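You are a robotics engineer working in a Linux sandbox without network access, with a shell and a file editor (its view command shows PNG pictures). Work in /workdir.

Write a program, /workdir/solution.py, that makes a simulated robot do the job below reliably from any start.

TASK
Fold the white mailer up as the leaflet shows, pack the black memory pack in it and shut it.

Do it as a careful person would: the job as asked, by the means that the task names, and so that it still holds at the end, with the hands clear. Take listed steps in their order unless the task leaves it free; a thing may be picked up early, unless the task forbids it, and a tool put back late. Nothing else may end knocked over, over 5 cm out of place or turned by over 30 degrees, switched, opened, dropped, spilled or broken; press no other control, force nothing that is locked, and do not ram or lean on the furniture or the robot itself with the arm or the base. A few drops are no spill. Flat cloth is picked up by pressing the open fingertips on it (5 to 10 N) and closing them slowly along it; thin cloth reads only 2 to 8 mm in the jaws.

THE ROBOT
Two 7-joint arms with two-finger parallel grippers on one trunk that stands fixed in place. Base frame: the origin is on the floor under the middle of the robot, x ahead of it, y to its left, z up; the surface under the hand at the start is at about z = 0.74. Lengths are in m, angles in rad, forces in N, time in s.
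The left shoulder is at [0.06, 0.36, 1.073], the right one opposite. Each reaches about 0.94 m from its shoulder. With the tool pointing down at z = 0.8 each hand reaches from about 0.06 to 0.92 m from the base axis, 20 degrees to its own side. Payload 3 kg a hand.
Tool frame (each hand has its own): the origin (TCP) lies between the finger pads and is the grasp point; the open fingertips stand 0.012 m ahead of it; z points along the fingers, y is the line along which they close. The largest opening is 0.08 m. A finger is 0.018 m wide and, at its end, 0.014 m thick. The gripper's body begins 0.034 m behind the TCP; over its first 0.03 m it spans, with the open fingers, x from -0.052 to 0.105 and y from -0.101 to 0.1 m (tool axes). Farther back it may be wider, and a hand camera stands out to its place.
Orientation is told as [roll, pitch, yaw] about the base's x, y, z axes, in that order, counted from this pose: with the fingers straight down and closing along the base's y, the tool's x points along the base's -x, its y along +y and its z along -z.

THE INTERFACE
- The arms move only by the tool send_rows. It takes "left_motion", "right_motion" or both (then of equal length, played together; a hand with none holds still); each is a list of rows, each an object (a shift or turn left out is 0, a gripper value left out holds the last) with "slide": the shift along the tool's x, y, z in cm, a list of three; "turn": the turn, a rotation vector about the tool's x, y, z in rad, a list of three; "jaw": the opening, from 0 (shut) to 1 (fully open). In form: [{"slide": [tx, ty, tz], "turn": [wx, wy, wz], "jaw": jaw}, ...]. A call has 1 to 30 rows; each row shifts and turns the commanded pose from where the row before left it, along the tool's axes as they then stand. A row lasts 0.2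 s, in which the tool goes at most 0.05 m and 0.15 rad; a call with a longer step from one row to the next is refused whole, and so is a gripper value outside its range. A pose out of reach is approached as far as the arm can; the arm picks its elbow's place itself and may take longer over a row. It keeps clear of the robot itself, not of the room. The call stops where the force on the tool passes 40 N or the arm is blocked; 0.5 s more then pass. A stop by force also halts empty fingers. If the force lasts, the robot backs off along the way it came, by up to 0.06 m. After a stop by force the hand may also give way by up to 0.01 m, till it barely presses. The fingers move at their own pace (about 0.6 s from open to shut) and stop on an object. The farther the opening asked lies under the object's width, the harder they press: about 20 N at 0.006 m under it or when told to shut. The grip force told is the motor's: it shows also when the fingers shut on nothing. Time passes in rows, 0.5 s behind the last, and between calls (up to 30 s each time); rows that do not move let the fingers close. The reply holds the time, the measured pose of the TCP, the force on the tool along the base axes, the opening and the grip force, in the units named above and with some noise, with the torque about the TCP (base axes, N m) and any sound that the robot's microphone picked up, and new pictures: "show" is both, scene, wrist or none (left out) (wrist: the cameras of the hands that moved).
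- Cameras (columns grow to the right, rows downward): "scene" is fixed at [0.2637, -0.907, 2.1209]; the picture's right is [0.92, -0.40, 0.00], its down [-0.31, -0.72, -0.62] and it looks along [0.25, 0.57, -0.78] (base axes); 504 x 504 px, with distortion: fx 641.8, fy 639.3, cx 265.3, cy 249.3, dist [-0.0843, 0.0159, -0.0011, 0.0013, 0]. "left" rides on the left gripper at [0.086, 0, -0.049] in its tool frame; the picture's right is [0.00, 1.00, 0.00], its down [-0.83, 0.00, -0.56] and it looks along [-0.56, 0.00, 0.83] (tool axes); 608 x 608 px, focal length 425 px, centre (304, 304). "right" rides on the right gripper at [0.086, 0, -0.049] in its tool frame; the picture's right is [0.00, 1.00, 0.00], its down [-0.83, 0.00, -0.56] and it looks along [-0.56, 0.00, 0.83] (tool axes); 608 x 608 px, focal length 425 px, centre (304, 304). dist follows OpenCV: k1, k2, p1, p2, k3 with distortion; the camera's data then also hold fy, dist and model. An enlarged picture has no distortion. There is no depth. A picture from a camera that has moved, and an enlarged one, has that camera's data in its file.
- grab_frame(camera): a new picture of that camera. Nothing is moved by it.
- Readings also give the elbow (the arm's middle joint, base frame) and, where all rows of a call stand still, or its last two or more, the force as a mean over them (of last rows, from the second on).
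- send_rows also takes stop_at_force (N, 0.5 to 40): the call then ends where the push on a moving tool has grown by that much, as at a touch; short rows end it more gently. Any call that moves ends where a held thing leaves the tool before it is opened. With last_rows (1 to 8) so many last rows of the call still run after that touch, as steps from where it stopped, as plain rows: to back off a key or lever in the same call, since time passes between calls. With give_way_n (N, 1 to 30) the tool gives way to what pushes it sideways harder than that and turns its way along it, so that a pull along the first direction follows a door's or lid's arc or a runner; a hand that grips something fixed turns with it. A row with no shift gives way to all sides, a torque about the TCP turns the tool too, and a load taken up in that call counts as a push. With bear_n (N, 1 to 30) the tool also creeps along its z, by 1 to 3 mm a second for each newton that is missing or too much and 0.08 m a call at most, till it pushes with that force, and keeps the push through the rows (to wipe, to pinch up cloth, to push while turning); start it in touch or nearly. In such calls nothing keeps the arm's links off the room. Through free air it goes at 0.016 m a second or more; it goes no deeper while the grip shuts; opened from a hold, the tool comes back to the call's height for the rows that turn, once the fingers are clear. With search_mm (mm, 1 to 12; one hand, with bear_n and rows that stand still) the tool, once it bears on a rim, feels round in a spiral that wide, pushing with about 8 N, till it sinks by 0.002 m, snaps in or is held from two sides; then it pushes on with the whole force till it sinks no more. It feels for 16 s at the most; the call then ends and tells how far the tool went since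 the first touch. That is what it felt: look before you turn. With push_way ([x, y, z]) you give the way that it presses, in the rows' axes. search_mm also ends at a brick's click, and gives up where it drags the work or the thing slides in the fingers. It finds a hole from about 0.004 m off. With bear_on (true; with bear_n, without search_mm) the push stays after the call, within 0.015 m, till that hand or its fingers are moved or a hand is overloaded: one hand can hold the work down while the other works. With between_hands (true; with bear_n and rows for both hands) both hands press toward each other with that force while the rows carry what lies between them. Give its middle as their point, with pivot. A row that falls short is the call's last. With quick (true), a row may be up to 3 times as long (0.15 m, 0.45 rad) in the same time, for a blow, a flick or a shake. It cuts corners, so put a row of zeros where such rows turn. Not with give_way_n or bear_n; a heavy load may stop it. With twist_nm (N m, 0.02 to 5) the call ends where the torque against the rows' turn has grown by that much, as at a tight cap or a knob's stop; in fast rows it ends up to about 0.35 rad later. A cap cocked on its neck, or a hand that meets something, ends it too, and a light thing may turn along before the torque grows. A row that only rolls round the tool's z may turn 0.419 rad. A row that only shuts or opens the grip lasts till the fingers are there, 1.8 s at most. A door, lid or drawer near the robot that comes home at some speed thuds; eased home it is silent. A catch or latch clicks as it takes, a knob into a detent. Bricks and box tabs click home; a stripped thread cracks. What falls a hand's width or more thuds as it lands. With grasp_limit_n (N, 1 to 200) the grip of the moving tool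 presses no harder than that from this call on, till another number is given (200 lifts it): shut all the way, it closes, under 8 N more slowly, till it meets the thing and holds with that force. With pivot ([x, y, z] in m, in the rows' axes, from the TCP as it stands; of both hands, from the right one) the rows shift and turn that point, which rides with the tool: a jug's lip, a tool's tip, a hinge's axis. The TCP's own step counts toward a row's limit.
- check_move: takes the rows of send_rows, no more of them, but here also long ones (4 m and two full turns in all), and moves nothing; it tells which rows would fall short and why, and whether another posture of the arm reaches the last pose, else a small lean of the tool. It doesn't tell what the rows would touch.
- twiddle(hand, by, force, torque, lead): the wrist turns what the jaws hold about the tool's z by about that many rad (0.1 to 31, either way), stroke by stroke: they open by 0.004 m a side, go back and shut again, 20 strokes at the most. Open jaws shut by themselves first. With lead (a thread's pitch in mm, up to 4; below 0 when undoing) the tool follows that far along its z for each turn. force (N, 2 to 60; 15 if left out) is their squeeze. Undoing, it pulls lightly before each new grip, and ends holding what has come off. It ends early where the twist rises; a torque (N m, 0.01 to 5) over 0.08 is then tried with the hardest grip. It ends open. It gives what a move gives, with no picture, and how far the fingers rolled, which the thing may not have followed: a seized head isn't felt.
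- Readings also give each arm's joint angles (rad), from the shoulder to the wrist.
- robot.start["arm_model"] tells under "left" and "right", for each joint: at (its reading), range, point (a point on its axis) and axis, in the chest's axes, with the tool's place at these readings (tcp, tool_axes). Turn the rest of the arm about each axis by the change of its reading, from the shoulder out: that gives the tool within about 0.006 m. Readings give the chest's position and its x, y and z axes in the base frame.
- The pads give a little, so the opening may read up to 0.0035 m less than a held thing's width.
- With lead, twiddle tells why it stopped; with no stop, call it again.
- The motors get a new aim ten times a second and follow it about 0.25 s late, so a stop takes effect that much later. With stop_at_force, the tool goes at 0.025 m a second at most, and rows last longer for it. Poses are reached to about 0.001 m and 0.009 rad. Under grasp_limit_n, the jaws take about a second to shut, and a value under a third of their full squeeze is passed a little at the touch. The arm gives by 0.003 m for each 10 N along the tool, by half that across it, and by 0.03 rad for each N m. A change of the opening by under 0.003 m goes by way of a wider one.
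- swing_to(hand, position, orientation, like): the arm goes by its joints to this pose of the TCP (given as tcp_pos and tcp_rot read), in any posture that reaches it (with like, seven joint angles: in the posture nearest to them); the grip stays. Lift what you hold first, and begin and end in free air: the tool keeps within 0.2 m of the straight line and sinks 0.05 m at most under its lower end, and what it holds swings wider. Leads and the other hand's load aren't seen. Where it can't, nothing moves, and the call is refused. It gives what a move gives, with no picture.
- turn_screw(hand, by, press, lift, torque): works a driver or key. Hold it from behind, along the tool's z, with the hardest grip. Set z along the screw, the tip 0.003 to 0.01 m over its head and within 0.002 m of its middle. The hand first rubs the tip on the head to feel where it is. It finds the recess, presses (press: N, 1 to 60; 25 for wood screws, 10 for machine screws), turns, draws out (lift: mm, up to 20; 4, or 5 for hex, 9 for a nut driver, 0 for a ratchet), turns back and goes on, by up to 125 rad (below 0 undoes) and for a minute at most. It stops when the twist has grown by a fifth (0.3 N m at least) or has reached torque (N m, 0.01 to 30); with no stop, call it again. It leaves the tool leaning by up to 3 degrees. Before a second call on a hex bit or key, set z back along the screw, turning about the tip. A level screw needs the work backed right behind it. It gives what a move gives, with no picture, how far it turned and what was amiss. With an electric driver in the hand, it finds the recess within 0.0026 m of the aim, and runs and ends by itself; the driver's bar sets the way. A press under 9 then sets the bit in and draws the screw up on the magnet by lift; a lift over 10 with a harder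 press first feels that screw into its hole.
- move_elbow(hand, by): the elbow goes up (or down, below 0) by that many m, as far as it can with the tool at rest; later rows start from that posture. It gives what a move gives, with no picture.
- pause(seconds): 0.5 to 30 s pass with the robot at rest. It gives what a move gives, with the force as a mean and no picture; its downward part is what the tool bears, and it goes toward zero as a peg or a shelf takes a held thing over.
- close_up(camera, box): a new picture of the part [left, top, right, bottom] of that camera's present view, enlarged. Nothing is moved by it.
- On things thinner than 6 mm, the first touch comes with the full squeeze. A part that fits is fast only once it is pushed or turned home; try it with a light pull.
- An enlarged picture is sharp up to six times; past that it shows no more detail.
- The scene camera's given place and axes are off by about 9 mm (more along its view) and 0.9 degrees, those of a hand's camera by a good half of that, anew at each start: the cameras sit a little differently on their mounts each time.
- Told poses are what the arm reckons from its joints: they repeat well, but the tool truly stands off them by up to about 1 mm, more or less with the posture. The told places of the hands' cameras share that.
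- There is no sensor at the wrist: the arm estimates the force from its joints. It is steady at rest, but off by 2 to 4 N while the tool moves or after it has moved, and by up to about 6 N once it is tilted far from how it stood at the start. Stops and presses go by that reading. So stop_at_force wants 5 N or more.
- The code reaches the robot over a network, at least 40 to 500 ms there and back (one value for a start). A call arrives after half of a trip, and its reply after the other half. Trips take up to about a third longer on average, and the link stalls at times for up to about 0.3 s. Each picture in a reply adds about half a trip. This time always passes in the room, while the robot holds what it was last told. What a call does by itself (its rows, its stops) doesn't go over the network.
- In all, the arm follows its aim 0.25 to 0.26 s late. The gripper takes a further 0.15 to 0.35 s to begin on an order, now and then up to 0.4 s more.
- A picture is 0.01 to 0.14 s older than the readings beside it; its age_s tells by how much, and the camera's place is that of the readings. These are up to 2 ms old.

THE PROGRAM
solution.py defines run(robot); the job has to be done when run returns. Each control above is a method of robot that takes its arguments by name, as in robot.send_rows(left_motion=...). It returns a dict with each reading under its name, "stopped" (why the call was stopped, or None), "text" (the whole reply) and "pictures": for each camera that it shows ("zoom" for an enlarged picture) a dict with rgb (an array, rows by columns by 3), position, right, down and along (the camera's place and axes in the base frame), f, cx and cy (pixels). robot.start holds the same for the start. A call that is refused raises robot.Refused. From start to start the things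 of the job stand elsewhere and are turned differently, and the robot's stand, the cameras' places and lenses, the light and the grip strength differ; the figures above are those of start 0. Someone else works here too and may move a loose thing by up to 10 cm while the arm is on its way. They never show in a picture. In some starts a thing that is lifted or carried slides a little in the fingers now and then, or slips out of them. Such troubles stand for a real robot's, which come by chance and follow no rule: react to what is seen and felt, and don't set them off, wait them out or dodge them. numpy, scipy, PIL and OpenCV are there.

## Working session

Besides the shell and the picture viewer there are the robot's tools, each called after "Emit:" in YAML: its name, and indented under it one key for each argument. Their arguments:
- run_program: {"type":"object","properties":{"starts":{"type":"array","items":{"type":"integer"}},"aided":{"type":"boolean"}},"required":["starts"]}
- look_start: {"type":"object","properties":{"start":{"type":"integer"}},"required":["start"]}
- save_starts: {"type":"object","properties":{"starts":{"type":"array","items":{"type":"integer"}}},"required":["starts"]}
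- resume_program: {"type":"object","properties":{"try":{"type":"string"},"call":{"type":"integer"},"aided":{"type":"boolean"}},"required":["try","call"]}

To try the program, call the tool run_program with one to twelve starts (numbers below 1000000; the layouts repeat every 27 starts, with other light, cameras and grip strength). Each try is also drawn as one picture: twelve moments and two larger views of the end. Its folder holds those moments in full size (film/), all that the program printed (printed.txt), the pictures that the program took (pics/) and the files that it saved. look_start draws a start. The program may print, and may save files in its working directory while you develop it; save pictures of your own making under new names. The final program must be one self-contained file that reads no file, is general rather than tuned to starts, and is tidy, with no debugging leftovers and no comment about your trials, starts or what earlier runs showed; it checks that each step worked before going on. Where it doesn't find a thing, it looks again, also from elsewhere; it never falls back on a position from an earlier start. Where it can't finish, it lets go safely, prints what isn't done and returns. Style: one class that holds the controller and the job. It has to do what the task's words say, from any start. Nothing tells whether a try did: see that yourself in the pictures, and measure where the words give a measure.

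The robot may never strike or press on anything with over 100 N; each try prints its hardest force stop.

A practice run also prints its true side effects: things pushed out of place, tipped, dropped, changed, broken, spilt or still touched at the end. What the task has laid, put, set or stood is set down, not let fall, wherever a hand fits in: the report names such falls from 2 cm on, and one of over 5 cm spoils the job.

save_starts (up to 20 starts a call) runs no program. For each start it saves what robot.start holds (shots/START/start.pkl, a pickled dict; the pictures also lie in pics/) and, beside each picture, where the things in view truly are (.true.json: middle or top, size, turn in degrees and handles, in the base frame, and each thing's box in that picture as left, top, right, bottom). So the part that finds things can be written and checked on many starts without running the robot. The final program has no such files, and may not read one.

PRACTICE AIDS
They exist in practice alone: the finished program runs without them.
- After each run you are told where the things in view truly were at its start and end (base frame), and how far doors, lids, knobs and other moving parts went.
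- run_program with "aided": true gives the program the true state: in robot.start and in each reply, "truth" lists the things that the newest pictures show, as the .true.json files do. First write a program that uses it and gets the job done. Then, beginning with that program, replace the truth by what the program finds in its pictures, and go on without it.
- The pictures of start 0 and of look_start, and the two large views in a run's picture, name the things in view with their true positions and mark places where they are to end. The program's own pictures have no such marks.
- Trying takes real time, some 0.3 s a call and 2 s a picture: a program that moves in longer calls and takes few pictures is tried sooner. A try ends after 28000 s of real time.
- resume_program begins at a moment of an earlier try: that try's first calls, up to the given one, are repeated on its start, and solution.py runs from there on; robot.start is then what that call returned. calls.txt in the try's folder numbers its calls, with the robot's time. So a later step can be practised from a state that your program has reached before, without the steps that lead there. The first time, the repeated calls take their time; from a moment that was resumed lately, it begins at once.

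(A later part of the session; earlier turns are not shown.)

```bash
cd /workdir; cat src/4fold.py; cat dev.py mk.sh last.sh
```

```text
    # ------------------------------------------------------------------ holding the mailer

    def pinch(self, u=-58, lean=22, z=26, bear=0):
        """The holder takes the front wall and bears down by so many mm."""
        def at(height, aside=0):
            return hand((u + aside, -58, height), 180, -lean)

        self.travel('B', shifted(at(200, -25), y=-30), at(110, -25), at(70, -5), jaw=28)
        self.go('B', at(z), step=20)
        self.grip('B', 0, 5)
        if bear:
            self.go('B', at(z - bear), step=2)

    def unpinch(self):
        self.grip('B', 30, 3)
        self.go('B', shifted(self.aim('B'), -10, 0, 50), step=25)
        self.travel('B', shifted(self.aim('B'), -15, -25, 60))

    def slide_to(self, goal):
        """The holder takes the front wall and slides the mailer to a new place."""
        self.pinch(-10, 5, 34)
        name, start = self.hand_of('B'), self.place
        way = np.r_[goal[:2] - start[:2], wrap(goal[2] - start[2])]
        hold = np.linalg.inv(on_table(*start)) @ self.aims[name]
        count = int(max(np.linalg.norm(way[:2]) / 8, abs(way[2]) / 3)) + 2
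        if self.follow({name: [on_table(*start + way * share) @ hold for share in np.linspace(0, 1, count)[1:]]}):
            self.place = start + way
        else:
            now = self.aims[name] @ np.linalg.inv(hold)
            self.place = np.r_[now[:2, 3], heading(now[:, 0])]
        self.unpinch()

    # ------------------------------------------------------------------ folding

    def raise_front_wall(self, overfold=148):
        """One fingertip lifts the edge by friction, the other gets under it; then both push the wall over
        and hold it, so that it springs back to upright."""
        def both(v1, z1, v2, z2, lean=0):
            return tips((28, v1, z1), (-28, v2, z2), lean)

        def arc(angle, lean=20, under=0):
            reach, slope = 53 - under, max(angle, 90 - lean)
            v = -56.5 - reach * cos(angle) + sin(angle) + 8 * cos(slope)
            z = 1.5 + reach * sin(angle) + cos(angle) - 8 * sin(slope)
            return both(v, z, v, z, lean)

        def hold(v):
            return hand((0, v, CARD), 90, 0, 25, at=(CORNER, 0, TIP))

        ready = both(-120, 0, -120, 0)
        self.travel('A', shifted(ready, 0, -80, 200), jaw=44)
        self.travel('B', shifted(hold(12), 0, 40, 130), shifted(hold(12), z=40), jaw=80)
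        self.confirm_place('B')
        self.press('B', hold(12), 17)
        self.travel('A', shifted(ready, 0, -30, 130), shifted(ready, z=40))
        self.go('A', both(-116, 8, -120, 8), both(-114, 1, -120, 1.5), step=10)
        self.go('A', both(-112, 0.3, -120, 1), step=1)
        self.go('A', both(-104.5, 0, -111.5, 1), step=1)
        self.go('A', *[both(-104.5 + 0.1 * z, z, -112 + 0.1 * z, 1.2 + 0.1 * z) for z in np.arange(1.5, 9.1, 1.5)])
        self.go('A', *[both(-103.5 - 0.2 * k, 9, -111 + 1.4 * k, 2) for k in range(1, 7)])
        self.go('A', arc(12, 0, 4.5), arc(20, 5, 4), arc(30, 12, 3), arc(45, 20, 1), step=3, turn=2.3)
        self.go('A', *[arc(angle) for angle in (*range(52, 101, 8), *range(92, 35, -12))], step=12)
        self.go('B', shifted(self.aim('B'), z=12), shifted(hold(46), z=8), step=20)
        self.press('B', hold(46), 15)
        self.go('A', *[arc(angle) for angle in range(50, 121, 7)],
                *[arc(angle, 50 - angle / 4) for angle in np.linspace(124, overfold, 8)], step=8)
        self.wait(8)
        self.go('A', *[arc(angle, 12, -2) for angle in np.linspace(overfold, 85, 8)],
                shifted(arc(85, 12), 0, -15, 40), step=15)
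        self.go('B', shifted(self.aim('B'), z=60), step=20)
        self.folds['front'] = 87

    def raise_back_wall(self, overfold=162):
        """Lift the lid by its far edge, push it upright, slide down it and push the back wall over."""
        def both(v1, z1, v2, z2, lean=0):
            return tips((-28, v1, z1), (28, v2, z2), lean)

        def arc(angle, reach, lean):
            v, z = 56.5 + reach * cos(angle) + 1.5 * sin(angle), 1.5 + reach * sin(angle) - 1.5 * cos(angle)
            return both(v, z, v, z, lean)

        hold, ready = hand((-170, 0, CARD), 180, -20, 0, at=(CORNER, 0, TIP)), both(280, 0, 280, 0)
        self.travel('A', shifted(ready, z=160), shifted(ready, z=50), jaw=44)
        self.travel('B', shifted(hold, z=160), shifted(hold, z=40), jaw=80)
        self.confirm_place('A', 'B')
        self.press('B', hold, 17)
        self.go('A', both(275, 8, 277, 8), both(272, 1, 277, 1.5), step=20)
        self.go('A', both(269, 0.3, 276, 1), step=1)
        self.go('A', both(263, 0, 270, 1), step=1)
        self.go('A', *[both(263 - 0.16 * z, z, 270 - 0.16 * z, 1.2 + 0.22 * z) for z in np.arange(2.5, 28, 2.5)])
        self.go('A', *[both(258.5 + 0.3 * k, 27.5, 265.5 - 1.5 * k, 7) for k in range(1, 6)])
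        self.go('A', both(258, 8, 258, 8), both(254, 10, 254, 10, 14), both(250, 14, 250, 14, 27), step=4, turn=4)
        self.go('A', *[arc(angle, 194 + angle / 10, 27) for angle in (7, 12, 18, 25, 33, 42, 51, 60)], step=20)
        self.go('A', *[arc(angle, 198, 28) for angle in range(68, 101, 8)], step=32)
        self.go('A', arc(105, 175, 28), arc(109, 140, 27), arc(113, 90, 24), arc(118, 42, 21), step=12)
        self.go('A', *[arc(angle, 42, 51 - angle / 4) for angle in np.linspace(122, overfold, 10)], step=4)
        self.wait(8)
        self.go('A', arc(140, 42, 15), arc(120, 42, 25), arc(100, 42, 28), arc(85, 42, 28),
                shifted(arc(85, 42, 28), y=45), step=12)
        self.travel('A', shifted(self.aim('A'), 60, 20, 50), hand((260, 100, 130), 20, 10))
        self.go('B', shifted(hold, z=60), step=20)
        self.folds['back'] = 86

    def fold_ears(self, overfold=152):
        """Both ears on the worker's side, with the inner finger of the open hand."""
        def finger(u, v, camera, lean=32, z=24):
            return hand((u, v, z), camera, lean * cos(camera), lean * sin(camera), at=(0, 50, TIP))

        def on_ear(end, angle):
            off = 1.5 + 9 * abs(cos(angle)) + 10 * abs(sin(angle))
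            u, v = 90 + 38 * cos(angle) + off * sin(angle), 56.5 - 38 * sin(angle) + off * cos(angle)
            return finger(u, v + 2, -90, 24, 28) if end == 'back' else finger(u, -v, -90, 0, 22)

        self.pinch(bear=3)
        self.travel('A', shifted(on_ear('front', -40), 40, 0, 160), shifted(on_ear('front', -40), z=90),
                    on_ear('front', -40), jaw=80)
        self.go('A', *[on_ear('front', angle) for angle in np.linspace(-25, overfold, 12)], step=15)
        self.wait(6)
        self.go('A', *[on_ear('front', angle) for angle in (120, 100, 80, 60)], step=25)
        self.travel('A', finger(170, 10, -45, 20), finger(172, 88, 0), finger(129, 88, 0))
        self.go('A', finger(130, 70, 0), finger(132, 56, 0), finger(131, 46, -10), finger(128, 39, -35),
                finger(122, 32, -60, 30, 26), finger(113, 25, -80, 28, 28), finger(101, 20, -90, 26, 28), step=12)
        self.go('A', *[on_ear('back', angle) for angle in np.linspace(100, overfold, 5)], step=10)
        self.wait(6)
        self.go('A', *[on_ear('back', angle) for angle in (120, 100, 80)],
                hand((190, 0, 35), -90, 0, -15), hand((215, -10, 60), -90), step=25)
        self.unpinch()
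        self.folds.update({self.own('front ear'): 88, self.own('back ear'): 86})

    def raise_side_flap(self):
        """Lift the flap by its far edge and push it up against the ears."""
        def both(u1, z1, u2, z2, lean=0, v=0):
            return tips((u1, v, z1), (u2, v - 30, z2), lean)

        def arc(angle, reach, lean, v=0):
            u, z = 93.2 + reach * cos(angle), reach * sin(angle)
            return both(u, z, u, z, lean, v)

        self.travel('A', both(235, 160, 240, 160), both(235, 70, 240, 70), both(218, 12, 224, 12), jaw=18)
        self.go('A', both(211, 1.5, 218, 2), step=20)
        self.go('A', both(208, 0.5, 215, 1.2), both(200.5, 0.2, 208.5, 1.2), step=1.5)
        self.go('A', *[both(200.5 - 0.25 * z, z, 208.5 - 0.25 * z, 1.2 + 0.12 * z) for z in range(2, 15, 2)])
        self.go('A', *[both(197 + 0.4 * k, 14, 205 - 1.4 * k, 3) for k in range(1, 6)])
        self.go('A', arc(3, 105, 0), arc(6, 103, 10), arc(10, 102, 20), arc(18, 100, 25), step=4, turn=4)
        self.go('A', arc(30, 99, 27, -2), arc(45, 98, 27, -9), arc(60, 97, 27, -20), step=10)
        self.go('A', arc(72, 96, 30, -28), arc(82, 95, 33, -32), step=10)
        self.wait(3)
        self.go('A', arc(60, 97, 27, -28), arc(40, 99, 27, -24), arc(30, 135, 20, -16), step=25)

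    def roll_inner_wall(self):
        """Roll the inner wall over the ears with the inner finger, then shut the jaws on the double wall."""
        def finger(u, z, lean=0, gap=44):
            return hand((u, -4, z), -90, lean, 0, at=(0, gap / 2, TIP))

        self.travel('A', finger(225, 85, 10), finger(190, 62, 15), jaw=44)
        self.go('A', finger(170, 66, 17), finger(150, 76, 20), finger(125, 86, 20), finger(108, 90, 20), step=8)
        self.go('A', finger(92, 89, 20), finger(78, 84, 20), finger(66, 76, 20), step=5)
        self.go('A', finger(58, 66, 20), finger(54, 56, 20), step=4)
        self.go('A', finger(53, 44, 15), finger(52, 32, 8), step=4)
        self.go('A', finger(52, 24, 3), finger(52, 17), step=4)
        for gap in (34, 24, 16, 11):
            self.go('A', *[finger(95.2 - gap, 17, 0, gap)] * 2, jaw=gap, step=3)
        for z in (12, 8, 4):
            self.go('A', *[finger(84.2, z, 0, 11)] * 2, step=3)
        self.go('A', *[finger(84.2, 6, 0, 11)] * 4, jaw=0, step=3)
        self.go('A', *[finger(84.2, 14, 0, 11)] * 3, jaw=40)
        self.go('A', finger(84.8, 66, 0, 10), step=20)

    def press_wall_home(self):
        """Press the top of the double wall down, so that the tabs go into their slots."""
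        def above(z):
            return hand((89.5, -4, z), -90)

        self.go('A', *[above(66)] * 3, jaw=0)
        self.go('A', above(58), above(44), step=2.5)
        self.go('A', above(60), above(90), hand((130, -30, 110), -90, 10), step=30)

    def build_side_wall(self):
        self.pinch(bear=6)
        self.raise_side_flap()
        self.roll_inner_wall()
        self.press_wall_home()
        self.unpinch()
        self.folds.update({self.own(name): 90 for name in ('outer', 'top', 'inner', 'front ear', 'back ear')})

    def fold_wing(self):
        """Sweep the lid's wing round with one finger and squeeze it against the lid."""
        def finger(u, v, gap=42, lean=68, z=120):
            return hand((u, v, z), 0, lean, 0, at=(-CORNER, gap / 2, TIP))

        self.pinch(-10, 5, 34, bear=5)
        self.travel('A', finger(210, 0, 42, 20, 200), finger(190, 20, 42, 40, 130), finger(160, 86), finger(113, 86), jaw=42)
        self.go('A', finger(113, 58), finger(110, 44), finger(102, 34), step=8)
        self.go('A', finger(92, 29), finger(83, 27), finger(70, 26), step=6)
        self.go('A', *[finger(62, 26, 36)] * 2, jaw=36, step=5)
        self.go('A', *[finger(52, 30, 30)] * 2, jaw=30, step=6)
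        self.go('A', *[finger(52, 45, 15)] * 3, jaw=15, step=5)
        self.wait(7)
        self.go('A', *[finger(56, 12, 56)] * 4, jaw=56, step=8)
        self.go('A', *[finger(58, -2, 78)] * 3, jaw=78, step=8)
        self.go('A', finger(100, -2, 78), finger(150, -2, 78), step=20)
        self.travel('A', hand((220, -30, 140), -45, 20))
        self.unpinch()
        self.folds[self.own('wing')] = 92

    @staticmethod
    def on_tuck(lid, tuck, along, off):
        """A point off the tuck flap's outer face, with the lid and the flap folded by these angles."""
        way = lid + tuck
        return (0, 56.5 - 109.6 * sin(lid) - along * sin(way) + off * cos(way),
                54.6 + 109.6 * cos(lid) + along * cos(way) + off * sin(way))

    def back_up(self):
        """The holder stands behind the back wall, so that the mailer can't slide away."""
        def behind(v, z, lean=66):
            return hand((0, v, z), -90, 0, lean, at=(CORNER, 0, TIP))

        self.travel('B', behind(230, 230, 10), behind(190, 130, 30), behind(150, 80), behind(85, 48), jaw=80)
        self.go('B', behind(58, 48), step=8)

    def crease_tuck_flap(self):
        """Pinch the flap and turn it about its crease."""
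        take = hand((0, 44, 184), 180, 0, -36)
        self.travel('A', shifted(take, 0, -110, 70), shifted(take, *-70 * take[:3, 2]), jaw=80)
        self.go('A', take, step=20)
        self.grip('A', 0, 5)
        self.go('A', *[hand(self.on_tuck(-angle / 15, angle, 20, 0), 180, 0, angle / 15 - angle)
                       for angle in np.linspace(40, 95, 12)])
        self.wait(6)
        self.grip('A', 80)
        self.go('A', shifted(self.aim('A'), 0, -45, 15), step=25)

    def shut_lid(self):
        """One finger bends the tuck flap in while the other bears on the lid; then the lid is pressed home."""
        def steer(lid, tuck, lean, gap, along, give=3):
            off = 1.5 - give + 11.5 * max(0, cos(lid + tuck - lean))
            return hand(self.on_tuck(lid, tuck, along, off), 180, 0, -lean, at=(0, -gap / 2, TIP))

        def on_lid(lid, lean, gap):
            point = (0, 56.5 - 87 * sin(lid) + 1.5 * cos(lid), 54.6 + 87 * cos(lid) + 1.5 * sin(lid))
            return hand(point, 180, 0, -lean, at=(0, gap / 2, TIP))

        start = steer(0, 52, 34, 64, 31)
        self.travel('A', shifted(start, 0, -30, 45), shifted(start, z=16), jaw=64)
        self.go('A', steer(0, 52, 34, 64, 31, 0), steer(6, 68, 33, 64, 31, 1), steer(13, 82, 30, 64, 33, 2),
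                steer(22, 94, 26, 64, 35), steer(34, 104, 20, 64, 36), steer(42, 108, 20, 64, 36), step=8)
        for gap in (54, 46, 41):
            self.go('A', *[steer(43, 110, 20, gap, 36)] * 2, jaw=gap, step=4)
        for lid, gap in ((47, 36), (51, 32), (55, 28)):
            self.go('A', *[steer(lid, 113, lid - 26, gap, gap - 4)] * 2, jaw=gap, step=4)
        self.go('A', steer(59, 113, 33, 28, 24), steer(63, 113, 37, 28, 24), step=4)
        self.go('A', steer(67, 113, 41, 28, 24), steer(73, 111, 45, 28, 24), step=3)
        self.go('A', on_lid(75, 25, 28), on_lid(76, 10, 28), step=4)
        self.go('A', *[on_lid(77, 10, 60)] * 3, jaw=60)
        self.go('A', *[on_lid(lid, 10, 60) for lid in (80, 85, 90, 93)], step=3)
        self.wait(8)
        self.go('A', shifted(self.aim('A'), z=60), step=15)

    def close_up(self):
        self.back_up()
        self.crease_tuck_flap()
        self.shut_lid()
        self.go('B', shifted(self.aim('B'), 0, 50, 50), step=15)
        self.folds.update(lid=90, tuck=90)

    def own(self, panel):
        """The name of this panel on the worker's side."""
        return panel + ('+' if self.side > 0 else '-')

import traceback
np.set_printoptions(precision=1,suppress=True,linewidth=250)
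LOG=open('log.txt','w')
def print(*a):
    LOG.write(' '.join(str(x) for x in a)+'\n'); LOG.flush()
TN={'front':'front wall','back':'back wall','lid':'lid','tuck':'tuck flap'}
for _m,_w in(('+','right'),('-','left')):
    for _a,_b in(('front ear','front ear'),('back ear','back ear'),('outer','outer wall'),('top','wall top'),('inner','inner wall'),('wing','lid wing')): TN[_a+_m]=_w+' '+_b
def _ab(k): return ''.join(w[0] for w in k[:-1].split())+k[-1] if k[-1] in '+-' else k
class Dev(MailerJob):
    def __init__(s,robot):
        s.th={}; s.fresh=set(); s.n=0; s.trace=True; super().__init__(robot); s.note(robot.start)
    def note(s,r):
        t=r.get('truth')
        if t:
            for x in (t['things'] if isinstance(t,dict) else t): k=x['name'].replace('white mailer ',''); s.th[k]=x; s.fresh.add(k)
    def call(s,c,**a):
        s.n+=1; r=super().call(c,**a); s.note(r)
        f=[f for f in traceback.extract_stack() if f.name not in('call','go','travel','follow','swing','grip','wait','press','look','<listcomp>')][-1]; where='%s:%d'%(f.name,f.lineno)
        for l in r['text'].split('\n'):
            if any(w in l.lower() for w in('heard','out of reach','stopped')): print('   [%d] %s %s'%(s.n,where,l[:170]))
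        if c!='grab_frame': TR.write('%d %.0f %s '%(s.n,r['clock'],where)+' '.join('%s%s F%s j%.0f'%(k,(np.linalg.inv(on_table(*s.place))@s.measured(s.hand_of(k))@[0,0,TIP,1])[:3]*[s.side,1,1],s.force(k).round(),s.opening(s.hand_of(k))) for k in 'AB')+'\n'); TR.flush()
        return r
    def true(s):
        if 'white mailer' not in s.fresh: return ''
        m=s.th['white mailer']; d=np.r_[s.place[:2]-np.array(m['centre'][:2])*1000,wrap(s.place[2]-m['yaw'])]
        o='err %s tilt %s | '%(d,m['tilt'])+' '.join('%s %.0f/%s'%(_ab(k),s.folds[k],'%.0f'%s.th[v]['now'] if v in s.fresh else '?') for k,v in TN.items() if (v in s.fresh and abs(s.th[v]['now']-s.folds[k])>1.5) or k in s.free); s.fresh=set(); return o
    free=()
    def fit(s,*a,**k):
        s.lastfit=r=super().fit(*a,**k); s.shares.append(round(r['share'],2)); return r
    shares=[]
    def inspect(s,states=({},),free=()):
        s.fresh=set(); s.shares=[]; s.free=free
        try: return super().inspect(states,free)
        finally:
            print('[%d] %.0fs %s'%(s.n,s.read['clock'],getattr(s,'what','')),s.place,s.shares,'clicks %d'%s.clicks,s.true() or ' '.join('%s %.0f'%(_ab(k),s.folds[k]) for k in free)); s.save()
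    def save(s):
        ST.write(repr(dict(n=s.n,place=s.place.tolist(),folds={k:float(v) for k,v in s.folds.items()},mounts={k:v.tolist() for k,v in s.mounts.items()},offsets={k:v.tolist() for k,v in s.offsets.items()},site=s.site.tolist(),table_edge=float(s.table_edge),lid_room=float(s.lid_room)))+'\n'); ST.flush()
    def load(s,d):
        for k,v in d.items(): setattr(s,k,{a:np.array(b) if isinstance(b,list) else b for a,b in v.items()} if isinstance(v,dict) else np.array(v) if isinstance(v,list) else v)
        s.aims={h:s.measured(h) for h in HANDS}
    def calibrate(s):
        s.shares=[]; s.free=(); ok=super().calibrate(); print('[%d] cal'%s.n,ok,s.shares,s.offsets['left'],s.true()); return ok
    def choose_site(s,v): super().choose_site(v); print('site',s.site,'edge',s.table_edge,'lid',s.lid_room)
    def confirm_place(s,*r):
        try: super().confirm_place(*r)
        finally: print('   confirm %.2f n%d'%(s.lastfit['share'],s.lastfit['points']),s.lastfit['place']-s.place)
    def find_pack(s,*a):
        p=super().find_pack(*a); t=s.th.get('black memory pack'); print('   [%d] pack'%s.n,p,'' if t is None or p is None else 'err %s'%np.r_[p[:2]-np.array(t['centre'][:2])*1000,wrap(p[2]-t['yaw'],180)]); return p
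    def achieve(s,what,*a,**k): s.what=what; return super().achieve(what,*a,**k)
TR=open('trace.txt','w'); ST=open('states.txt','w')
def run(robot):
    g=Dev(robot)
    try:
        BODY
    except Exception: print(traceback.format_exc()[-900:])
#!/bin/bash
# mk.sh [python statements with g=Dev(robot)] -> dev solution.py ; mk.sh final -> clean solution.py
cd /workdir
if [ "$1" = final ]; then cat src/*.py > solution.py; else
python3 - "$1" <<'P'
import sys,glob
b=sys.argv[1] or 'g.run()'
open('solution.py','w').write(''.join(open(f).read() for f in sorted(glob.glob('src/*.py')))+open('dev.py').read().replace('BODY',b.replace('\n','\n        ')))
P
fi
python3 -c "import ast;ast.parse(open('/workdir/solution.py').read())"
#!/bin/bash
# last.sh [width] [run number]: logs of the last run
cd /workdir/runs; n=${2:-$(ls | tail -1 | cut -d_ -f1)}
for d in ${n}_*; do echo "== $d"; cut -c1-${1:-200} $d/log.txt; done
```

```bash
cd /workdir; cat src/2see.py; ./last.sh 220 038
```

```text
    # ------------------------------------------------------------------ seeing

    def prepare(self, camera, picture):
        """A picture with its camera's told pose and a map of how wood-coloured each pixel is."""
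        rgb = cv2.GaussianBlur(np.asarray(picture['rgb'], np.float32), (0, 0), 0.7)
        warmth = np.log((rgb[..., 0] + 8) / (rgb[..., 2] + 8))
        warm = (warmth > 0.27) & (warmth < 0.95) & (rgb[..., 1] > 50)
        wood = float(np.median(warmth[warm])) if warm.sum() > 3000 else 0.55
        light = float(np.median(rgb[..., 1][warm])) if warm.sum() > 3000 else 130.0
        clear = np.ones(warmth.shape, np.float32)
        clear[470:] = 0
        if self.read[camera + '_opening'] > 0.07:
            clear[470:, 185:425] = 1
        axes = np.array([picture['right'], picture['down'], picture['along']], float).T
        return dict(camera=camera, rgb=rgb / light, clear=clear, warmth=warmth - wood, light=rgb[..., 1] / light,
                    pose=frame(np.array(picture['position']) * 1000, Rotation.from_matrix(axes).as_matrix()),
                    f=picture['f'], centre=np.array([picture['cx'], picture['cy']]) - 0.5)

    def look(self, *names):
        self.wait(0.5)
        return [self.prepare(name, self.call('grab_frame', camera=name)['pictures'][name]) for name in names]

    @staticmethod
    def viewpoint(target, azimuth, tilt, distance):
        """The tool pose whose camera looks at the target from this heading and tilt from the vertical."""
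        way = np.array((sin(tilt) * cos(azimuth), sin(tilt) * sin(azimuth), cos(tilt)))
        lean = tilt - 34
        return hand(target + distance * way, azimuth, lean * cos(azimuth), lean * sin(azimuth), at=CAMERA)

    def eye(self, view, mounts=None):
        """The camera's pose, corrected for how it sits on its mount."""
        mount = (mounts or self.mounts)[view['camera']]
        return shifted(view['pose'], *self.offsets[view['camera']]) @ frame(mount[:3], turned(mount[3:]))

    def project(self, view, points, mounts=None):
        seen = carried(np.linalg.inv(self.eye(view, mounts)), points)
        return seen[..., :2] / np.maximum(seen[..., 2:], 5) * view['f'] + view['centre']

    @staticmethod
    def sample(image, pixels):
        pixels = np.asarray(pixels, np.float32)
        return cv2.remap(image, pixels[..., 0], pixels[..., 1], cv2.INTER_LINEAR)

    def from_above(self, view):
        """Ground points of a grid over the work area and what the view shows there: seen, wood, white."""
        x, y = np.meshgrid(np.arange(150, 1100, CELL), np.arange(-700, 600, CELL), indexing='ij')
        pixels = self.project(view, np.dstack([x, y, np.full(x.shape, TABLE)]))
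        seen = self.sample(view['clear'], pixels) > 0.99
        warmth, light = self.sample(view['warmth'], pixels), self.sample(view['light'], pixels)
        wood = seen & (np.abs(warmth) < 0.27) & (light > 0.45)
        return np.dstack([x, y]), seen, wood, seen & (warmth < -0.27) & (light > 0.9)

    @staticmethod
    def panel_poses(folds):
        poses = {}
        for name, (parent, point, out, _) in PANELS.items():
            poses[name] = np.eye(4)
            if parent:
                rotation = turned(np.cross((*out, 0), (0, 0, 1)) * folds[name])
                point = np.array((*point, CARD / 2))
                poses[name] = poses[parent] @ frame(point - rotation @ point, rotation)
        return poses

    def find_blank(self, views):
        """The rough place of the flat blank: where its shape matches the white best. None if nowhere well."""
        half = 68
        maps = [self.from_above(view) for view in views]
        ground = maps[0][0]
        evidence = sum(2.0 * white - seen for _, seen, _, white in maps)
        evidence = (evidence / np.maximum(sum(seen for _, seen, _, _ in maps), 1)).astype(np.float32)
        best, place = 0.55, None
        for yaw in range(0, 360, 3):
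            pose = frame((0, 0, 0), turned((0, 0, yaw))) @ frame((0, -78, 0), np.eye(3))
            shape = np.zeros((2 * half + 1,) * 2, np.uint8)
            for *_, outline in PANELS.values():
                corners = carried(pose, np.c_[outline, np.zeros(len(outline))])[:, 1::-1] / CELL + half
                cv2.fillPoly(shape, [np.round(corners * 16).astype(np.int32)], 1, shift=4)
            rim = cv2.dilate(shape, np.ones((11, 11), np.uint8)) - shape
            score = cv2.filter2D(evidence, -1, (0.5 * shape / shape.sum() - 0.5 * rim / rim.sum()).astype(np.float32),
                                 borderType=cv2.BORDER_CONSTANT)
            if score.max() > best:
                best = score.max()
                place = np.r_[ground[np.unravel_index(score.argmax(), score.shape)] + pose[:2, 3], wrap(yaw)]
        return place

    def outline(self, view, place, folds, mounts=None):
        """Points of the mailer's silhouette in a view: their panels, flat coordinates, pixels and ways out."""
        poses = self.panel_poses(folds)
        names, flat, pixels, ahead, hulls = [], [], [], [], []
        for name, (*_, corners) in PANELS.items():
            pose = on_table(*place) @ poses[name]
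            solid = np.r_[np.c_[corners, np.zeros(len(corners))], np.c_[corners, np.full(len(corners), CARD)]]
            hulls.append(cv2.convexHull(self.project(view, carried(pose, solid), mounts).astype(np.float32))[:, 0])
            for a, b in zip(solid, np.roll(solid.reshape(2, -1, 3), -1, axis=1).reshape(-1, 3)):
                length = np.linalg.norm(b - a)
                count = int(length // 4.5)
                points = a + (b - a) * (np.arange(count)[:, None] + 0.5) / max(count, 1)
                names += [name] * count
                flat.append(points)
                pixels.append(self.project(view, carried(pose, points), mounts))
                ahead.append(self.project(view, carried(pose, points + (b - a) / length), mounts))
        names, flat, pixels = np.array(names), np.concatenate(flat), np.concatenate(pixels)
        along = np.concatenate(ahead) - pixels
        out = np.c_[along[:, 1], -along[:, 0]] / np.maximum(np.linalg.norm(along, axis=1), 1e-6)[:, None]

        def covered(points):
            inside = np.zeros(len(points), bool)
            for hull in hulls:
                edge, to = np.roll(hull, -1, axis=0) - hull, points[:, None] - hull
                inside |= (edge[:, 0] * to[..., 1] - edge[:, 1] * to[..., 0] > 0).all(axis=1)
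            return inside

        out[covered(pixels + 0.1 * out)] *= -1
        keep = ~covered(pixels + 0.1 * out) & ~covered(pixels + 5 * out) & covered(pixels - 1.5 * out)
        keep &= self.sample(view['clear'], pixels[None])[0] > 0.99
        return names[keep], flat[keep], pixels[keep], out[keep]

    def edges(self, view, pixels, out, reach):
        """For each pixel, how far out along its line white card gives way to wood, and whether it does."""
        steps = np.arange(-reach - 3, reach + 3.1, 0.5)
        line = pixels[:, None] + steps[:, None] * out[:, None]
        across = np.c_[-out[:, 1], out[:, 0]][:, None]
        warmth = sum(self.sample(view['warmth'], line + k * across) for k in (-1, 0, 1)) / 3
        light, clear = self.sample(view['light'], line), self.sample(view['clear'], line)
        card, wood = warmth[:, :-12], warmth[:, 12:]
        rise = warmth[:, 8:-4] - warmth[:, 4:-8]
        fits = (card < -0.3) & (np.abs(wood) < 0.3) & (wood - card > 0.3) & (light[:, :-12] > 0.45)
        fits &= (clear[:, :-12] > 0.99) & (clear[:, 12:] > 0.99) & (light[:, 12:] > 0.3)
        peak = np.zeros(rise.shape, bool)
        peak[:, 1:-1] = (rise[:, 1:-1] >= rise[:, :-2]) & (rise[:, 1:-1] > rise[:, 2:]) & (rise[:, 1:-1] > 0.12)
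        cost = np.where(fits & peak, np.abs(steps[6:-6]), np.inf)
        rows, best = np.arange(len(pixels)), np.clip(cost.argmin(axis=1), 1, rise.shape[1] - 2)
        before, at, after = (rise[rows, best + k] for k in (-1, 0, 1))
        fine = 0.25 * (before - after) / np.minimum(before - 2 * at + after, -1e-6)
        return steps[6:-6][best] + np.clip(fine, -0.5, 0.5), np.isfinite(cost.min(axis=1))

    def fit(self, views, place, folds=None, free=(), calibrate=False, reaches=(20, 12, 7, 4, 3, 3)):
        """Fit the mailer's silhouette to the views: its place, the folds named free and, when calibrating,
        the cameras' mounts. Gives these, their uncertainty and the share of the silhouette that is seen."""
        given = {**self.folds, **(folds or {})}
        cameras = sorted({view['camera'] for view in views}) if calibrate else []
        prior = np.r_[place, [given[name] for name in free], np.zeros(6 * len(cameras))]
        spread = np.r_[50, 50, 20, [25.0] * len(free), [3, 3, 6, 0.5, 0.5, 0.5] * len(cameras)]
        x = np.r_[prior[:3 + len(free)], [value for camera in cameras for value in self.mounts[camera]]]

        def unpack(x):
            mounts = dict(zip(cameras, x[3 + len(free):].reshape(-1, 6)))
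            return x[:3], {**given, **dict(zip(free, x[3:]))}, {**self.mounts, **mounts}

        def misses(x, matches):
            where, folds, mounts = unpack(x)
            poses = {name: on_table(*where) @ pose for name, pose in self.panel_poses(folds).items()}
            result = [np.zeros(0)]
            for view, names, flat, targets, out in matches:
                points = np.zeros(flat.shape)
                for name in set(names):
                    points[names == name] = carried(poses[name], flat[names == name])
                result.append(((self.project(view, points, mounts) - targets) * out).sum(axis=1))
            return np.concatenate(result)

        for reach in reaches:
            matches, total = [], 0
            for view in views:
                names, flat, pixels, out = self.outline(view, *unpack(x))
                if len(names):
                    offset, found = self.edges(view, pixels, out, reach)
                    matches.append((view, names[found], flat[found], (pixels + offset[:, None] * out)[found], out[found]))
                    total += len(names)
            miss = misses(x, matches)
            slope = np.array([(misses(x + 0.05 * unit, matches) - miss) / 0.05 for unit in np.eye(len(x))]).T
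            step = np.zeros(len(x))
            for _ in range(8):
                weight = 0.2 / (1 + ((miss + slope @ step) / (0.25 * reach)) ** 2) ** 2
                normal = slope.T @ (slope * weight[:, None]) + np.diag(spread ** -2.0)
                step = -np.linalg.solve(normal, slope.T @ (weight * miss) + (x - prior) / spread ** 2)
            x = x + step
        place, folds, mounts = unpack(x)
        good = int((np.abs(misses(x, matches)) < 1.5).sum())
        doubt = dict(zip(('x', 'y', 'yaw', *free), np.sqrt(np.diag(np.linalg.inv(normal)))))
        return dict(place=place, folds=folds, mounts=mounts, doubt=doubt, points=good, share=good / max(total, 1))

    def search(self, views, folds):
        """The rough place of the partly folded mailer, when it isn't where it was."""
        folds = {**self.folds, **folds}
        shifts = np.array([(x, y, 0) for x in range(-140, 141, 10) for y in range(-140, 141, 10)], float)
        best, place = -1.0, self.place
        for turn in range(-48, 49, 6):
            start, score = self.place + (0, 0, turn), np.zeros(len(shifts))
            poses = {name: on_table(*start) @ pose for name, pose in self.panel_poses(folds).items()}
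            for view in views:
                names, flat, _, out = (part[::3] for part in self.outline(view, start, folds))
                if len(names):
                    points = np.array([carried(poses[name], point) for name, point in zip(names, flat)])
                    pixels = self.project(view, points + shifts[:, None])
                    inner, outer = (self.sample(view['warmth'], pixels + k * out) for k in (-9, 9))
                    score += ((inner < -0.3) & (np.abs(outer) < 0.27) & (self.sample(view['light'], pixels) > 0.5)).mean(axis=1)
            if score.max() > best:
                best, place = score.max(), start + shifts[score.argmax()]
        return place

    def find_pack(self, views, floor=0.0):
        """Middle and heading of the pack, by its label: a bright island with a red stripe. None if unseen."""
        x, y = np.meshgrid(np.arange(250.0, 950), np.arange(-450.0, 520), indexing='ij')
        for view in views:
            pixels = self.project(view, np.dstack([x, y, np.full(x.shape, TABLE + floor + PACK_HEIGHT)]))
            rgb = self.sample(view['rgb'], pixels)
            red = rgb[..., 0] > 1.9 * rgb[..., 1] + 0.1
            for level in (0.8, 0.65, 0.95):
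                count, labels, stats, _ = cv2.connectedComponentsWithStats((rgb.max(axis=2) > level).astype(np.uint8), connectivity=4)
                for label in np.nonzero((stats[:, cv2.CC_STAT_AREA] > 2000) & (stats[:, cv2.CC_STAT_AREA] < 3400))[0]:
                    cells = np.argwhere(labels == label)
                    middle, size, angle = cv2.minAreaRect(cells.astype(np.float32))
                    if abs(max(size) - 70.5) < 6 and abs(min(size) - 40.5) < 5 and 0.1 < red[tuple(cells.T)].mean() < 0.45:
                        return np.array([middle[0] + x[0, 0], middle[1] + y[0, 0], angle + 90 * (size[0] < size[1])])
        return None
== 038_start0
[29] cal True [0.67, 0.65, 0.68, 0.67, 0.65, 0.63, 0.67, 0.67] [-0.5 -1.2  0. ] err [-0.3 -0.4 -0.2] tilt 0 | 
site [559. -65.] edge 474.0 lid 689.0
   [33] pack [607.1 264.5  12.5] err [ 0.1  0.5 -0.5]
   confirm 0.50 n77 [ 0.  -1.3 -0.1]
[48] 84s  [570.  -37.3 176. ] [0.55] clicks 0 err [-1.  -1.3  0. ] tilt 0 | 
   confirm 0.28 n41 [-1.3 -0.1  0.5]
[63] 113s  [559.2 -63.7 192. ] [0.56] clicks 0 err [-0.8 -0.7 -0. ] tilt 0 | 
[83] cal True [0.54, 0.6, 0.52, 0.52, 0.5, 0.54, 0.45, 0.53] [-0.8 -1.3  0. ] err [-1.2 -0.4  0.1] tilt 0 | 
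   confirm 0.61 n39 [ 0.9  0.2 -0.3]
[112] 210s Raising the front wall [559.4 -66.5 192. ] [0.44, 0.55, 0.55] clicks 0 err [-1.6 -0.5  0. ] tilt 0 | front 1/0
   confirm 0.61 n38 [ 2.6 -1.4 -0.2]
   [125] raise_front_wall:779 stopped in row 3 (right hand): the force on the tool passed its limit at 40 N (the readings are from after the stop); the commanded pose is now the measured one
Raising the front wall: a move fell short: stopped in row 3 (right hand): the force on the tool passed its limit at 40 N (the readings are from after the stop); the commanded pose is now the measured one.
[137] 255s Raising the front wall [560.6 -68.6 191.9] [0.54, 0.54] clicks 0 err [-1.4 -0.6 -0.1] tilt 0 | front 2/1
   confirm 0.62 n39 [ 1.7 -0.6 -0.1]
   [151] raise_front_wall:780 stopped in row 6 (right hand): the force on the tool passed its limit at 40 N (the readings are from after the stop); the commanded pose is now the measured one
Raising the front wall: a move fell short: stopped in row 6 (right hand): the force on the tool passed its limit at 40 N (the readings are from after the stop); the commanded pose is now the measured one.
[163] 300s Raising the front wall [560.8 -70.6 192.2] [0.54, 0.54] clicks 0 err [-1.2 -0.6  0.2] tilt 0 | front 1/0
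The job is not done: Raising the front wall did not work.
== 038_start22
[29] cal True [0.7, 0.73, 0.67, 0.7, 0.71, 0.77, 0.64, 0.7] [-0.1  0.2  0. ] err [ 0.2  2.  -0.2] tilt 0 | 
site [ 550. -161.] edge 374.0 lid 695.0
   [33] pack [534.9  49.6 151.1] err [-0.1  1.6  0.1]
   [36] pack [533.5  49.3 151.1] err [-1.5  1.3  0.1]
   [42] set_pack_down:601 stopped in row 6 (left hand): the force on the tool changed by as much as was asked; the commanded pose now lies on the row's line, as far along as the tool got
   [48] pack [621.  170.5 180. ] err [-2.   2.5  1. ]
[60] 100s  [ 574.2 -210.2 -149.6] [0.17, 0.59] clicks 0 err [ 0.2  1.8 -0.6] tilt 0 | 
   confirm 0.46 n76 [-0.2 -2.4  0.6]
[75] 134s  [ 550.5 -160.4 -167.9] [0.62] clicks 0 err [-1.5  1.6  0.1] tilt 0 | 
[95] cal True [0.76, 0.77, 0.77, 0.76, 0.72, 0.75, 0.75, 0.67] [0.3 0.5 0. ] err [-1.3  1.7  0.2] tilt 0 | 
   confirm 0.93 n64 [-0.3 -2.8 -1.1]
   [110] raise_front_wall:781 stopped in row 3 (right hand): the force on the tool passed its limit at 40 N (the readings are from after the stop); the commanded pose is now the measured one
Raising the front wall: a move fell short: stopped in row 3 (right hand): the force on the tool passed its limit at 40 N (the readings are from after the stop); the commanded pose is now the measured one.
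[122] 221s Raising the front wall [ 551.3 -162.8 -168. ] [0.65, 0.65] clicks 0 err [-1.7  1.2  0. ] tilt 0 | front 1/1
   confirm 0.94 n64 [-0.2 -2.3 -1. ]
   [137] raise_front_wall:781 stopped in row 2 (right hand): the force on the tool passed its limit at 40 N (the readings are from after the stop); the commanded pose is now the measured one
Raising the front wall: a move fell short: stopped in row 2 (right hand): the force on the tool passed its limit at 40 N (the readings are from after the stop); the commanded pose is now the measured one.
[149] 267s Raising the front wall [ 552.2 -164.2 -168. ] [0.66, 0.66] clicks 0 err [-1.8  1.8 -0. ] tilt 0 | front 0/0
   confirm 0.94 n64 [ 0.1 -2.3 -1. ]
[178] 322s Raising the front wall [ 553.  -166.9 -168.1] [0.48, 0.64, 0.65] clicks 0 err [-1.   1.1 -0.1] tilt 0 | front -0/0
The job is not done: Raising the front wall did not work.
== 038_start26
[29] cal True [0.81, 0.85, 0.79, 0.79, 0.83, 0.87, 0.79, 0.85] [-0.8  0.7  0. ] err [-0.3  0.6  0.4] tilt 0 | 
site [ 550. -213.] edge 426.0 lid 513.0
   [33] pack [562.8 139.1  50.4] err [-0.2  0.1  0.4]
   confirm 0.52 n80 [ 0.  -0.5 -0.2]
[48] 97s  [ 550.8 -212.6 -167.8] [0.66] clicks 0 err [-0.2  0.4  0.2] tilt 0 | 
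[68] cal True [0.66, 0.7, 0.64, 0.65, 0.63, 0.66, 0.62, 0.62] [-0.9  0.3  0. ] err [-0.5  0.5  0.2] tilt 0 | 
   confirm 0.72 n48 [ 0.9 -3.   0.3]
[97] 210s Raising the front wall [ 552.1 -217.2 -168.2] [0.54, 0.67, 0.67] clicks 0 err [ 0.1 -0.2 -0.2] tilt 0 | front 0/0
   confirm 0.69 n46 [ 1.5 -4.2  0.2]
   [106] raise_front_wall:775 stopped in row 2 (right hand): the force on the tool passed its limit at 40 N (the readings are from after the stop); the commanded pose is now the measured one
Raising the front wall: a move fell short: stopped in row 2 (right hand): the force on the tool passed its limit at 40 N (the readings are from after the stop); the commanded pose is now the measured one.
[118] 253s Raising the front wall [ 553.9 -217.7 -168.2] [0.66, 0.66] clicks 0 err [-0.1  0.3 -0.2] tilt 0 | front 1/0
   confirm 0.71 n47 [ 0.2 -5.7  0.3]
   [130] raise_front_wall:778 stopped in row 8 (right hand): the force on the tool passed its limit at 40 N (the readings are from after the stop); the commanded pose is now the measured one
Raising the front wall: a move fell short: stopped in row 8 (right hand): the force on the tool passed its limit at 40 N (the readings are from after the stop); the commanded pose is now the measured one.
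[142] 304s Raising the front wall [ 555.5 -219.6 -169.1] [0.66, 0.66] clicks 0 err [-0.5 -0.6 -0.1] tilt 0 | front 1/0
The job is not done: Raising the front wall did not work.
== 038_start4
[29] cal True [0.83, 0.83, 0.87, 0.79, 0.75, 0.78, 0.83, 0.62] [1.3 0.1 0. ] err [ 0.  -0.4 -0.4] tilt 0 | 
site [550. -65.] edge 326.0 lid 501.0
   [33] pack [558.7 238.  173.7] err [-0.3 -0.  -0.3]
   [36] pack [558.4 238.  173.7] err [-0.6 -0.  -0.3]
   [42] set_pack_down:601 stopped in row 6 (left hand): the force on the tool changed by as much as was asked; the commanded pose now lies on the row's line, as far along as the tool got
   [48] pack [620.5 264.5 180. ] err [-0.5 -0.5  0. ]
   confirm 0.61 n130 [ 0.6 -0.7  0.4]
   [53] turn_blank:675 stopped in row 5 (right hand): the force on the tool passed its limit at 40 N (the readings are from after the stop); the commanded pose is now the measured one
Turning the blank: a move fell short: stopped in row 5 (right hand): the force on the tool passed its limit at 40 N (the readings are from after the stop); the commanded pose is now the measured one.
[90] cal True [0.81, 0.8, 0.86, 0.77, 0.75, 0.77, 0.84, 0.63] [1.5 0.3 0. ] err [-0.1 -0.3 -0.4] tilt 0 | 
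   confirm 0.64 n136 [ 0.7 -0.7  0.3]
   [97] turn_blank:677 stopped in row 3 (left hand): the force on the tool passed its limit at 40 N (the readings are from after the stop); the commanded pose is now the measured one
Turning the blank: a move fell short: stopped in row 3 (left hand): the force on the tool passed its limit at 40 N (the readings are from after the stop); the commanded pose is now the measured one.
[134] cal True [0.8, 0.76, 0.86, 0.78, 0.76, 0.77, 0.85, 0.64] [1.5 0.4 0. ] err [ 0.5 -0.1 -0.4] tilt 0 | 
   confirm 0.63 n131 [ 0.3 -0.7  0.3]
   [142] turn_blank:678 stopped in row 26 (left hand): the force on the tool passed its limit at 40 N (the readings are from after the stop); the commanded pose is now the measured one
Turning the blank: a move fell short: stopped in row 26 (left hand): the force on the tool passed its limit at 40 N (the readings are from after the stop); the commanded pose is now the measured one.
[179] cal True [0.77, 0.79, 0.81, 0.69, 0.71, 0.73, 0.75, 0.64] [1.6 0.3 0. ] err [ 0.1 -0.3  0.2] tilt 0 | 
   confirm 0.61 n97 [0.2 0.7 0.3]
   [188] turn_blank:678 stopped in row 6 (left hand): the force on the tool passed its limit at 40 N (the readings are from after the stop); the commanded pose is now the measured one
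Turning the blank: a move fell short: stopped in row 6 (left hand): the force on the tool passed its limit at 40 N (the readings are from after the stop); the commanded pose is now the measured one.
[225] cal True [0.8, 0.85, 0.81, 0.76, 0.71, 0.74, 0.74, 0.65] [1.7 0.  0. ] err [ 0.4 -0.4  0.3] tilt 0 | 
   confirm 0.68 n109 [ 0.4 -0.1  0.1]
   [234] turn_blank:678 stopped in row 5 (left hand): the force on the tool passed its limit at 40 N (the readings are from after the stop); the commanded pose is now the measured one
Turning the blank: a move fell short: stopped in row 5 (left hand): the force on the tool passed its limit at 40 N (the readings are from after the stop); the commanded pose is now the measured one.
[271] cal True [0.78, 0.82, 0.78, 0.76, 0.7, 0.73, 0.75, 0.62] [1.5 0.4 0. ] err [ 0.3 -0.5  0.4] tilt 0 | 
   confirm 0.74 n119 [0.4 0.2 0.2]
   [280] turn_blank:678 stopped in row 17 (left hand): the force on the tool passed its limit at 40 N (the readings are from after the stop); the commanded pose is now the measured one
Turning the blank: a move fell short: stopped in row 17 (left hand): the force on the tool passed its limit at 40 N (the readings are from after the stop); the commanded pose is now the measured one.
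[317] cal True [0.81, 0.85, 0.82, 0.76, 0.72, 0.78, 0.74, 0.64] [1.7 0.2 0. ] err [ 0.1 -0.6  0.2] tilt 0 | 
   confirm 0.73 n117 [ 0.2 -0.1  0.2]
   [324] turn_blank:677 stopped in row 3 (right hand): the force on the tool passed its limit at 40 N (the readings are from after the stop); the commanded pose is now the measured one
Turning the blank: a move fell short: stopped in row 3 (right hand): the force on the tool passed its limit at 40 N (the readings are from after the stop); the commanded pose is now the measured one.
[361] cal True [0.81, 0.86, 0.84, 0.73, 0.74, 0.8, 0.77, 0.67] [ 1.3 -0.1  0. ] err [ 0.3 -0.8 -0.3] tilt 0 | 
   confirm 0.67 n107 [0.3 0.1 0. ]
[376] 653s  [ 550.2  -65.8 -168.3] [0.83] clicks 0 err [ 0.2 -0.8 -0.3] tilt 0 | 
[396] cal True [0.77, 0.77, 0.81, 0.73, 0.68, 0.71, 0.7, 0.62] [ 1.2 -0.1  0. ] err [ 0.1 -0.9 -0.1] tilt 0 | 
   confirm 0.92 n60 [ 3.6 -2.   0.2]
   [409] raise_front_wall:779 stopped in row 3 (right hand): the force on the tool passed its limit at 40 N (the readings are from after the stop); the commanded pose is now the measured one
Raising the front wall: a move fell short: stopped in row 3 (right hand): the force on the tool passed its limit at 40 N (the readings are from after the stop); the commanded pose is now the measured one.
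[421] 737s Raising the front wall [ 551.4  -69.2 -168.4] [0.84, 0.84] clicks 0 err [ 0.4 -0.2  0.6] tilt 0 | front 1/1
   confirm 0.92 n60 [ 3.2 -2.4  0.1]
[450] 793s Raising the front wall [ 552.6  -71.2 -168.8] [0.66, 0.62, 0.62] clicks 0 err [ 0.6 -0.2  0.2] tilt 0 | front 88/85 fe+ 0/-7 fe- 0/-7
[461] 814s Turning the mailer [ 499.7  -61.6 -135. ] [0.62] clicks 0 err [0.7 0.4 0. ] tilt 0 | front 88/85 fe+ 0/-7 fe- 0/-7
   confirm 0.31 n67 [-0.9  0.8 -0.1]
   [478] raise_back_wall:814 right hand out of reach, approached as far as the arm can: row 5 (row 5: the arm would meet the other arm; short by 0.015 m and 0.0 rad)
Raising the back wall: a move fell short: out of reach.
[490] 872s Raising the back wall [ 422.6   47.8 -149.8] [0.04, 0.03, 0.47, 0.15] clicks 0 err [-6.4 10.8  0.2] tilt 40 | front 88/84 back 1/39 lid -1/0 tuck 2/1 fe+ 0/-7 fe- 0/-7
   confirm 0.09 n18 [ 2.8  6.5 -1.9]
Raising the back wall: the mailer is not where it was.
[515] 936s Raising the back wall [ 422.6   47.8 -149.8] [0.36, 0.37, 0.36, 0.04, 0.39, 0.23, 0.39, 0.04, 0.34, 0.05, 0.34, 0.06] clicks 0 err [-5.4 10.8  0.2] tilt 39 | front 88/84 back 1/39 lid -1/0 tuck 2/1 fe+ 0/-7 fe
The job is not done: the mailer was lost from sight.
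```

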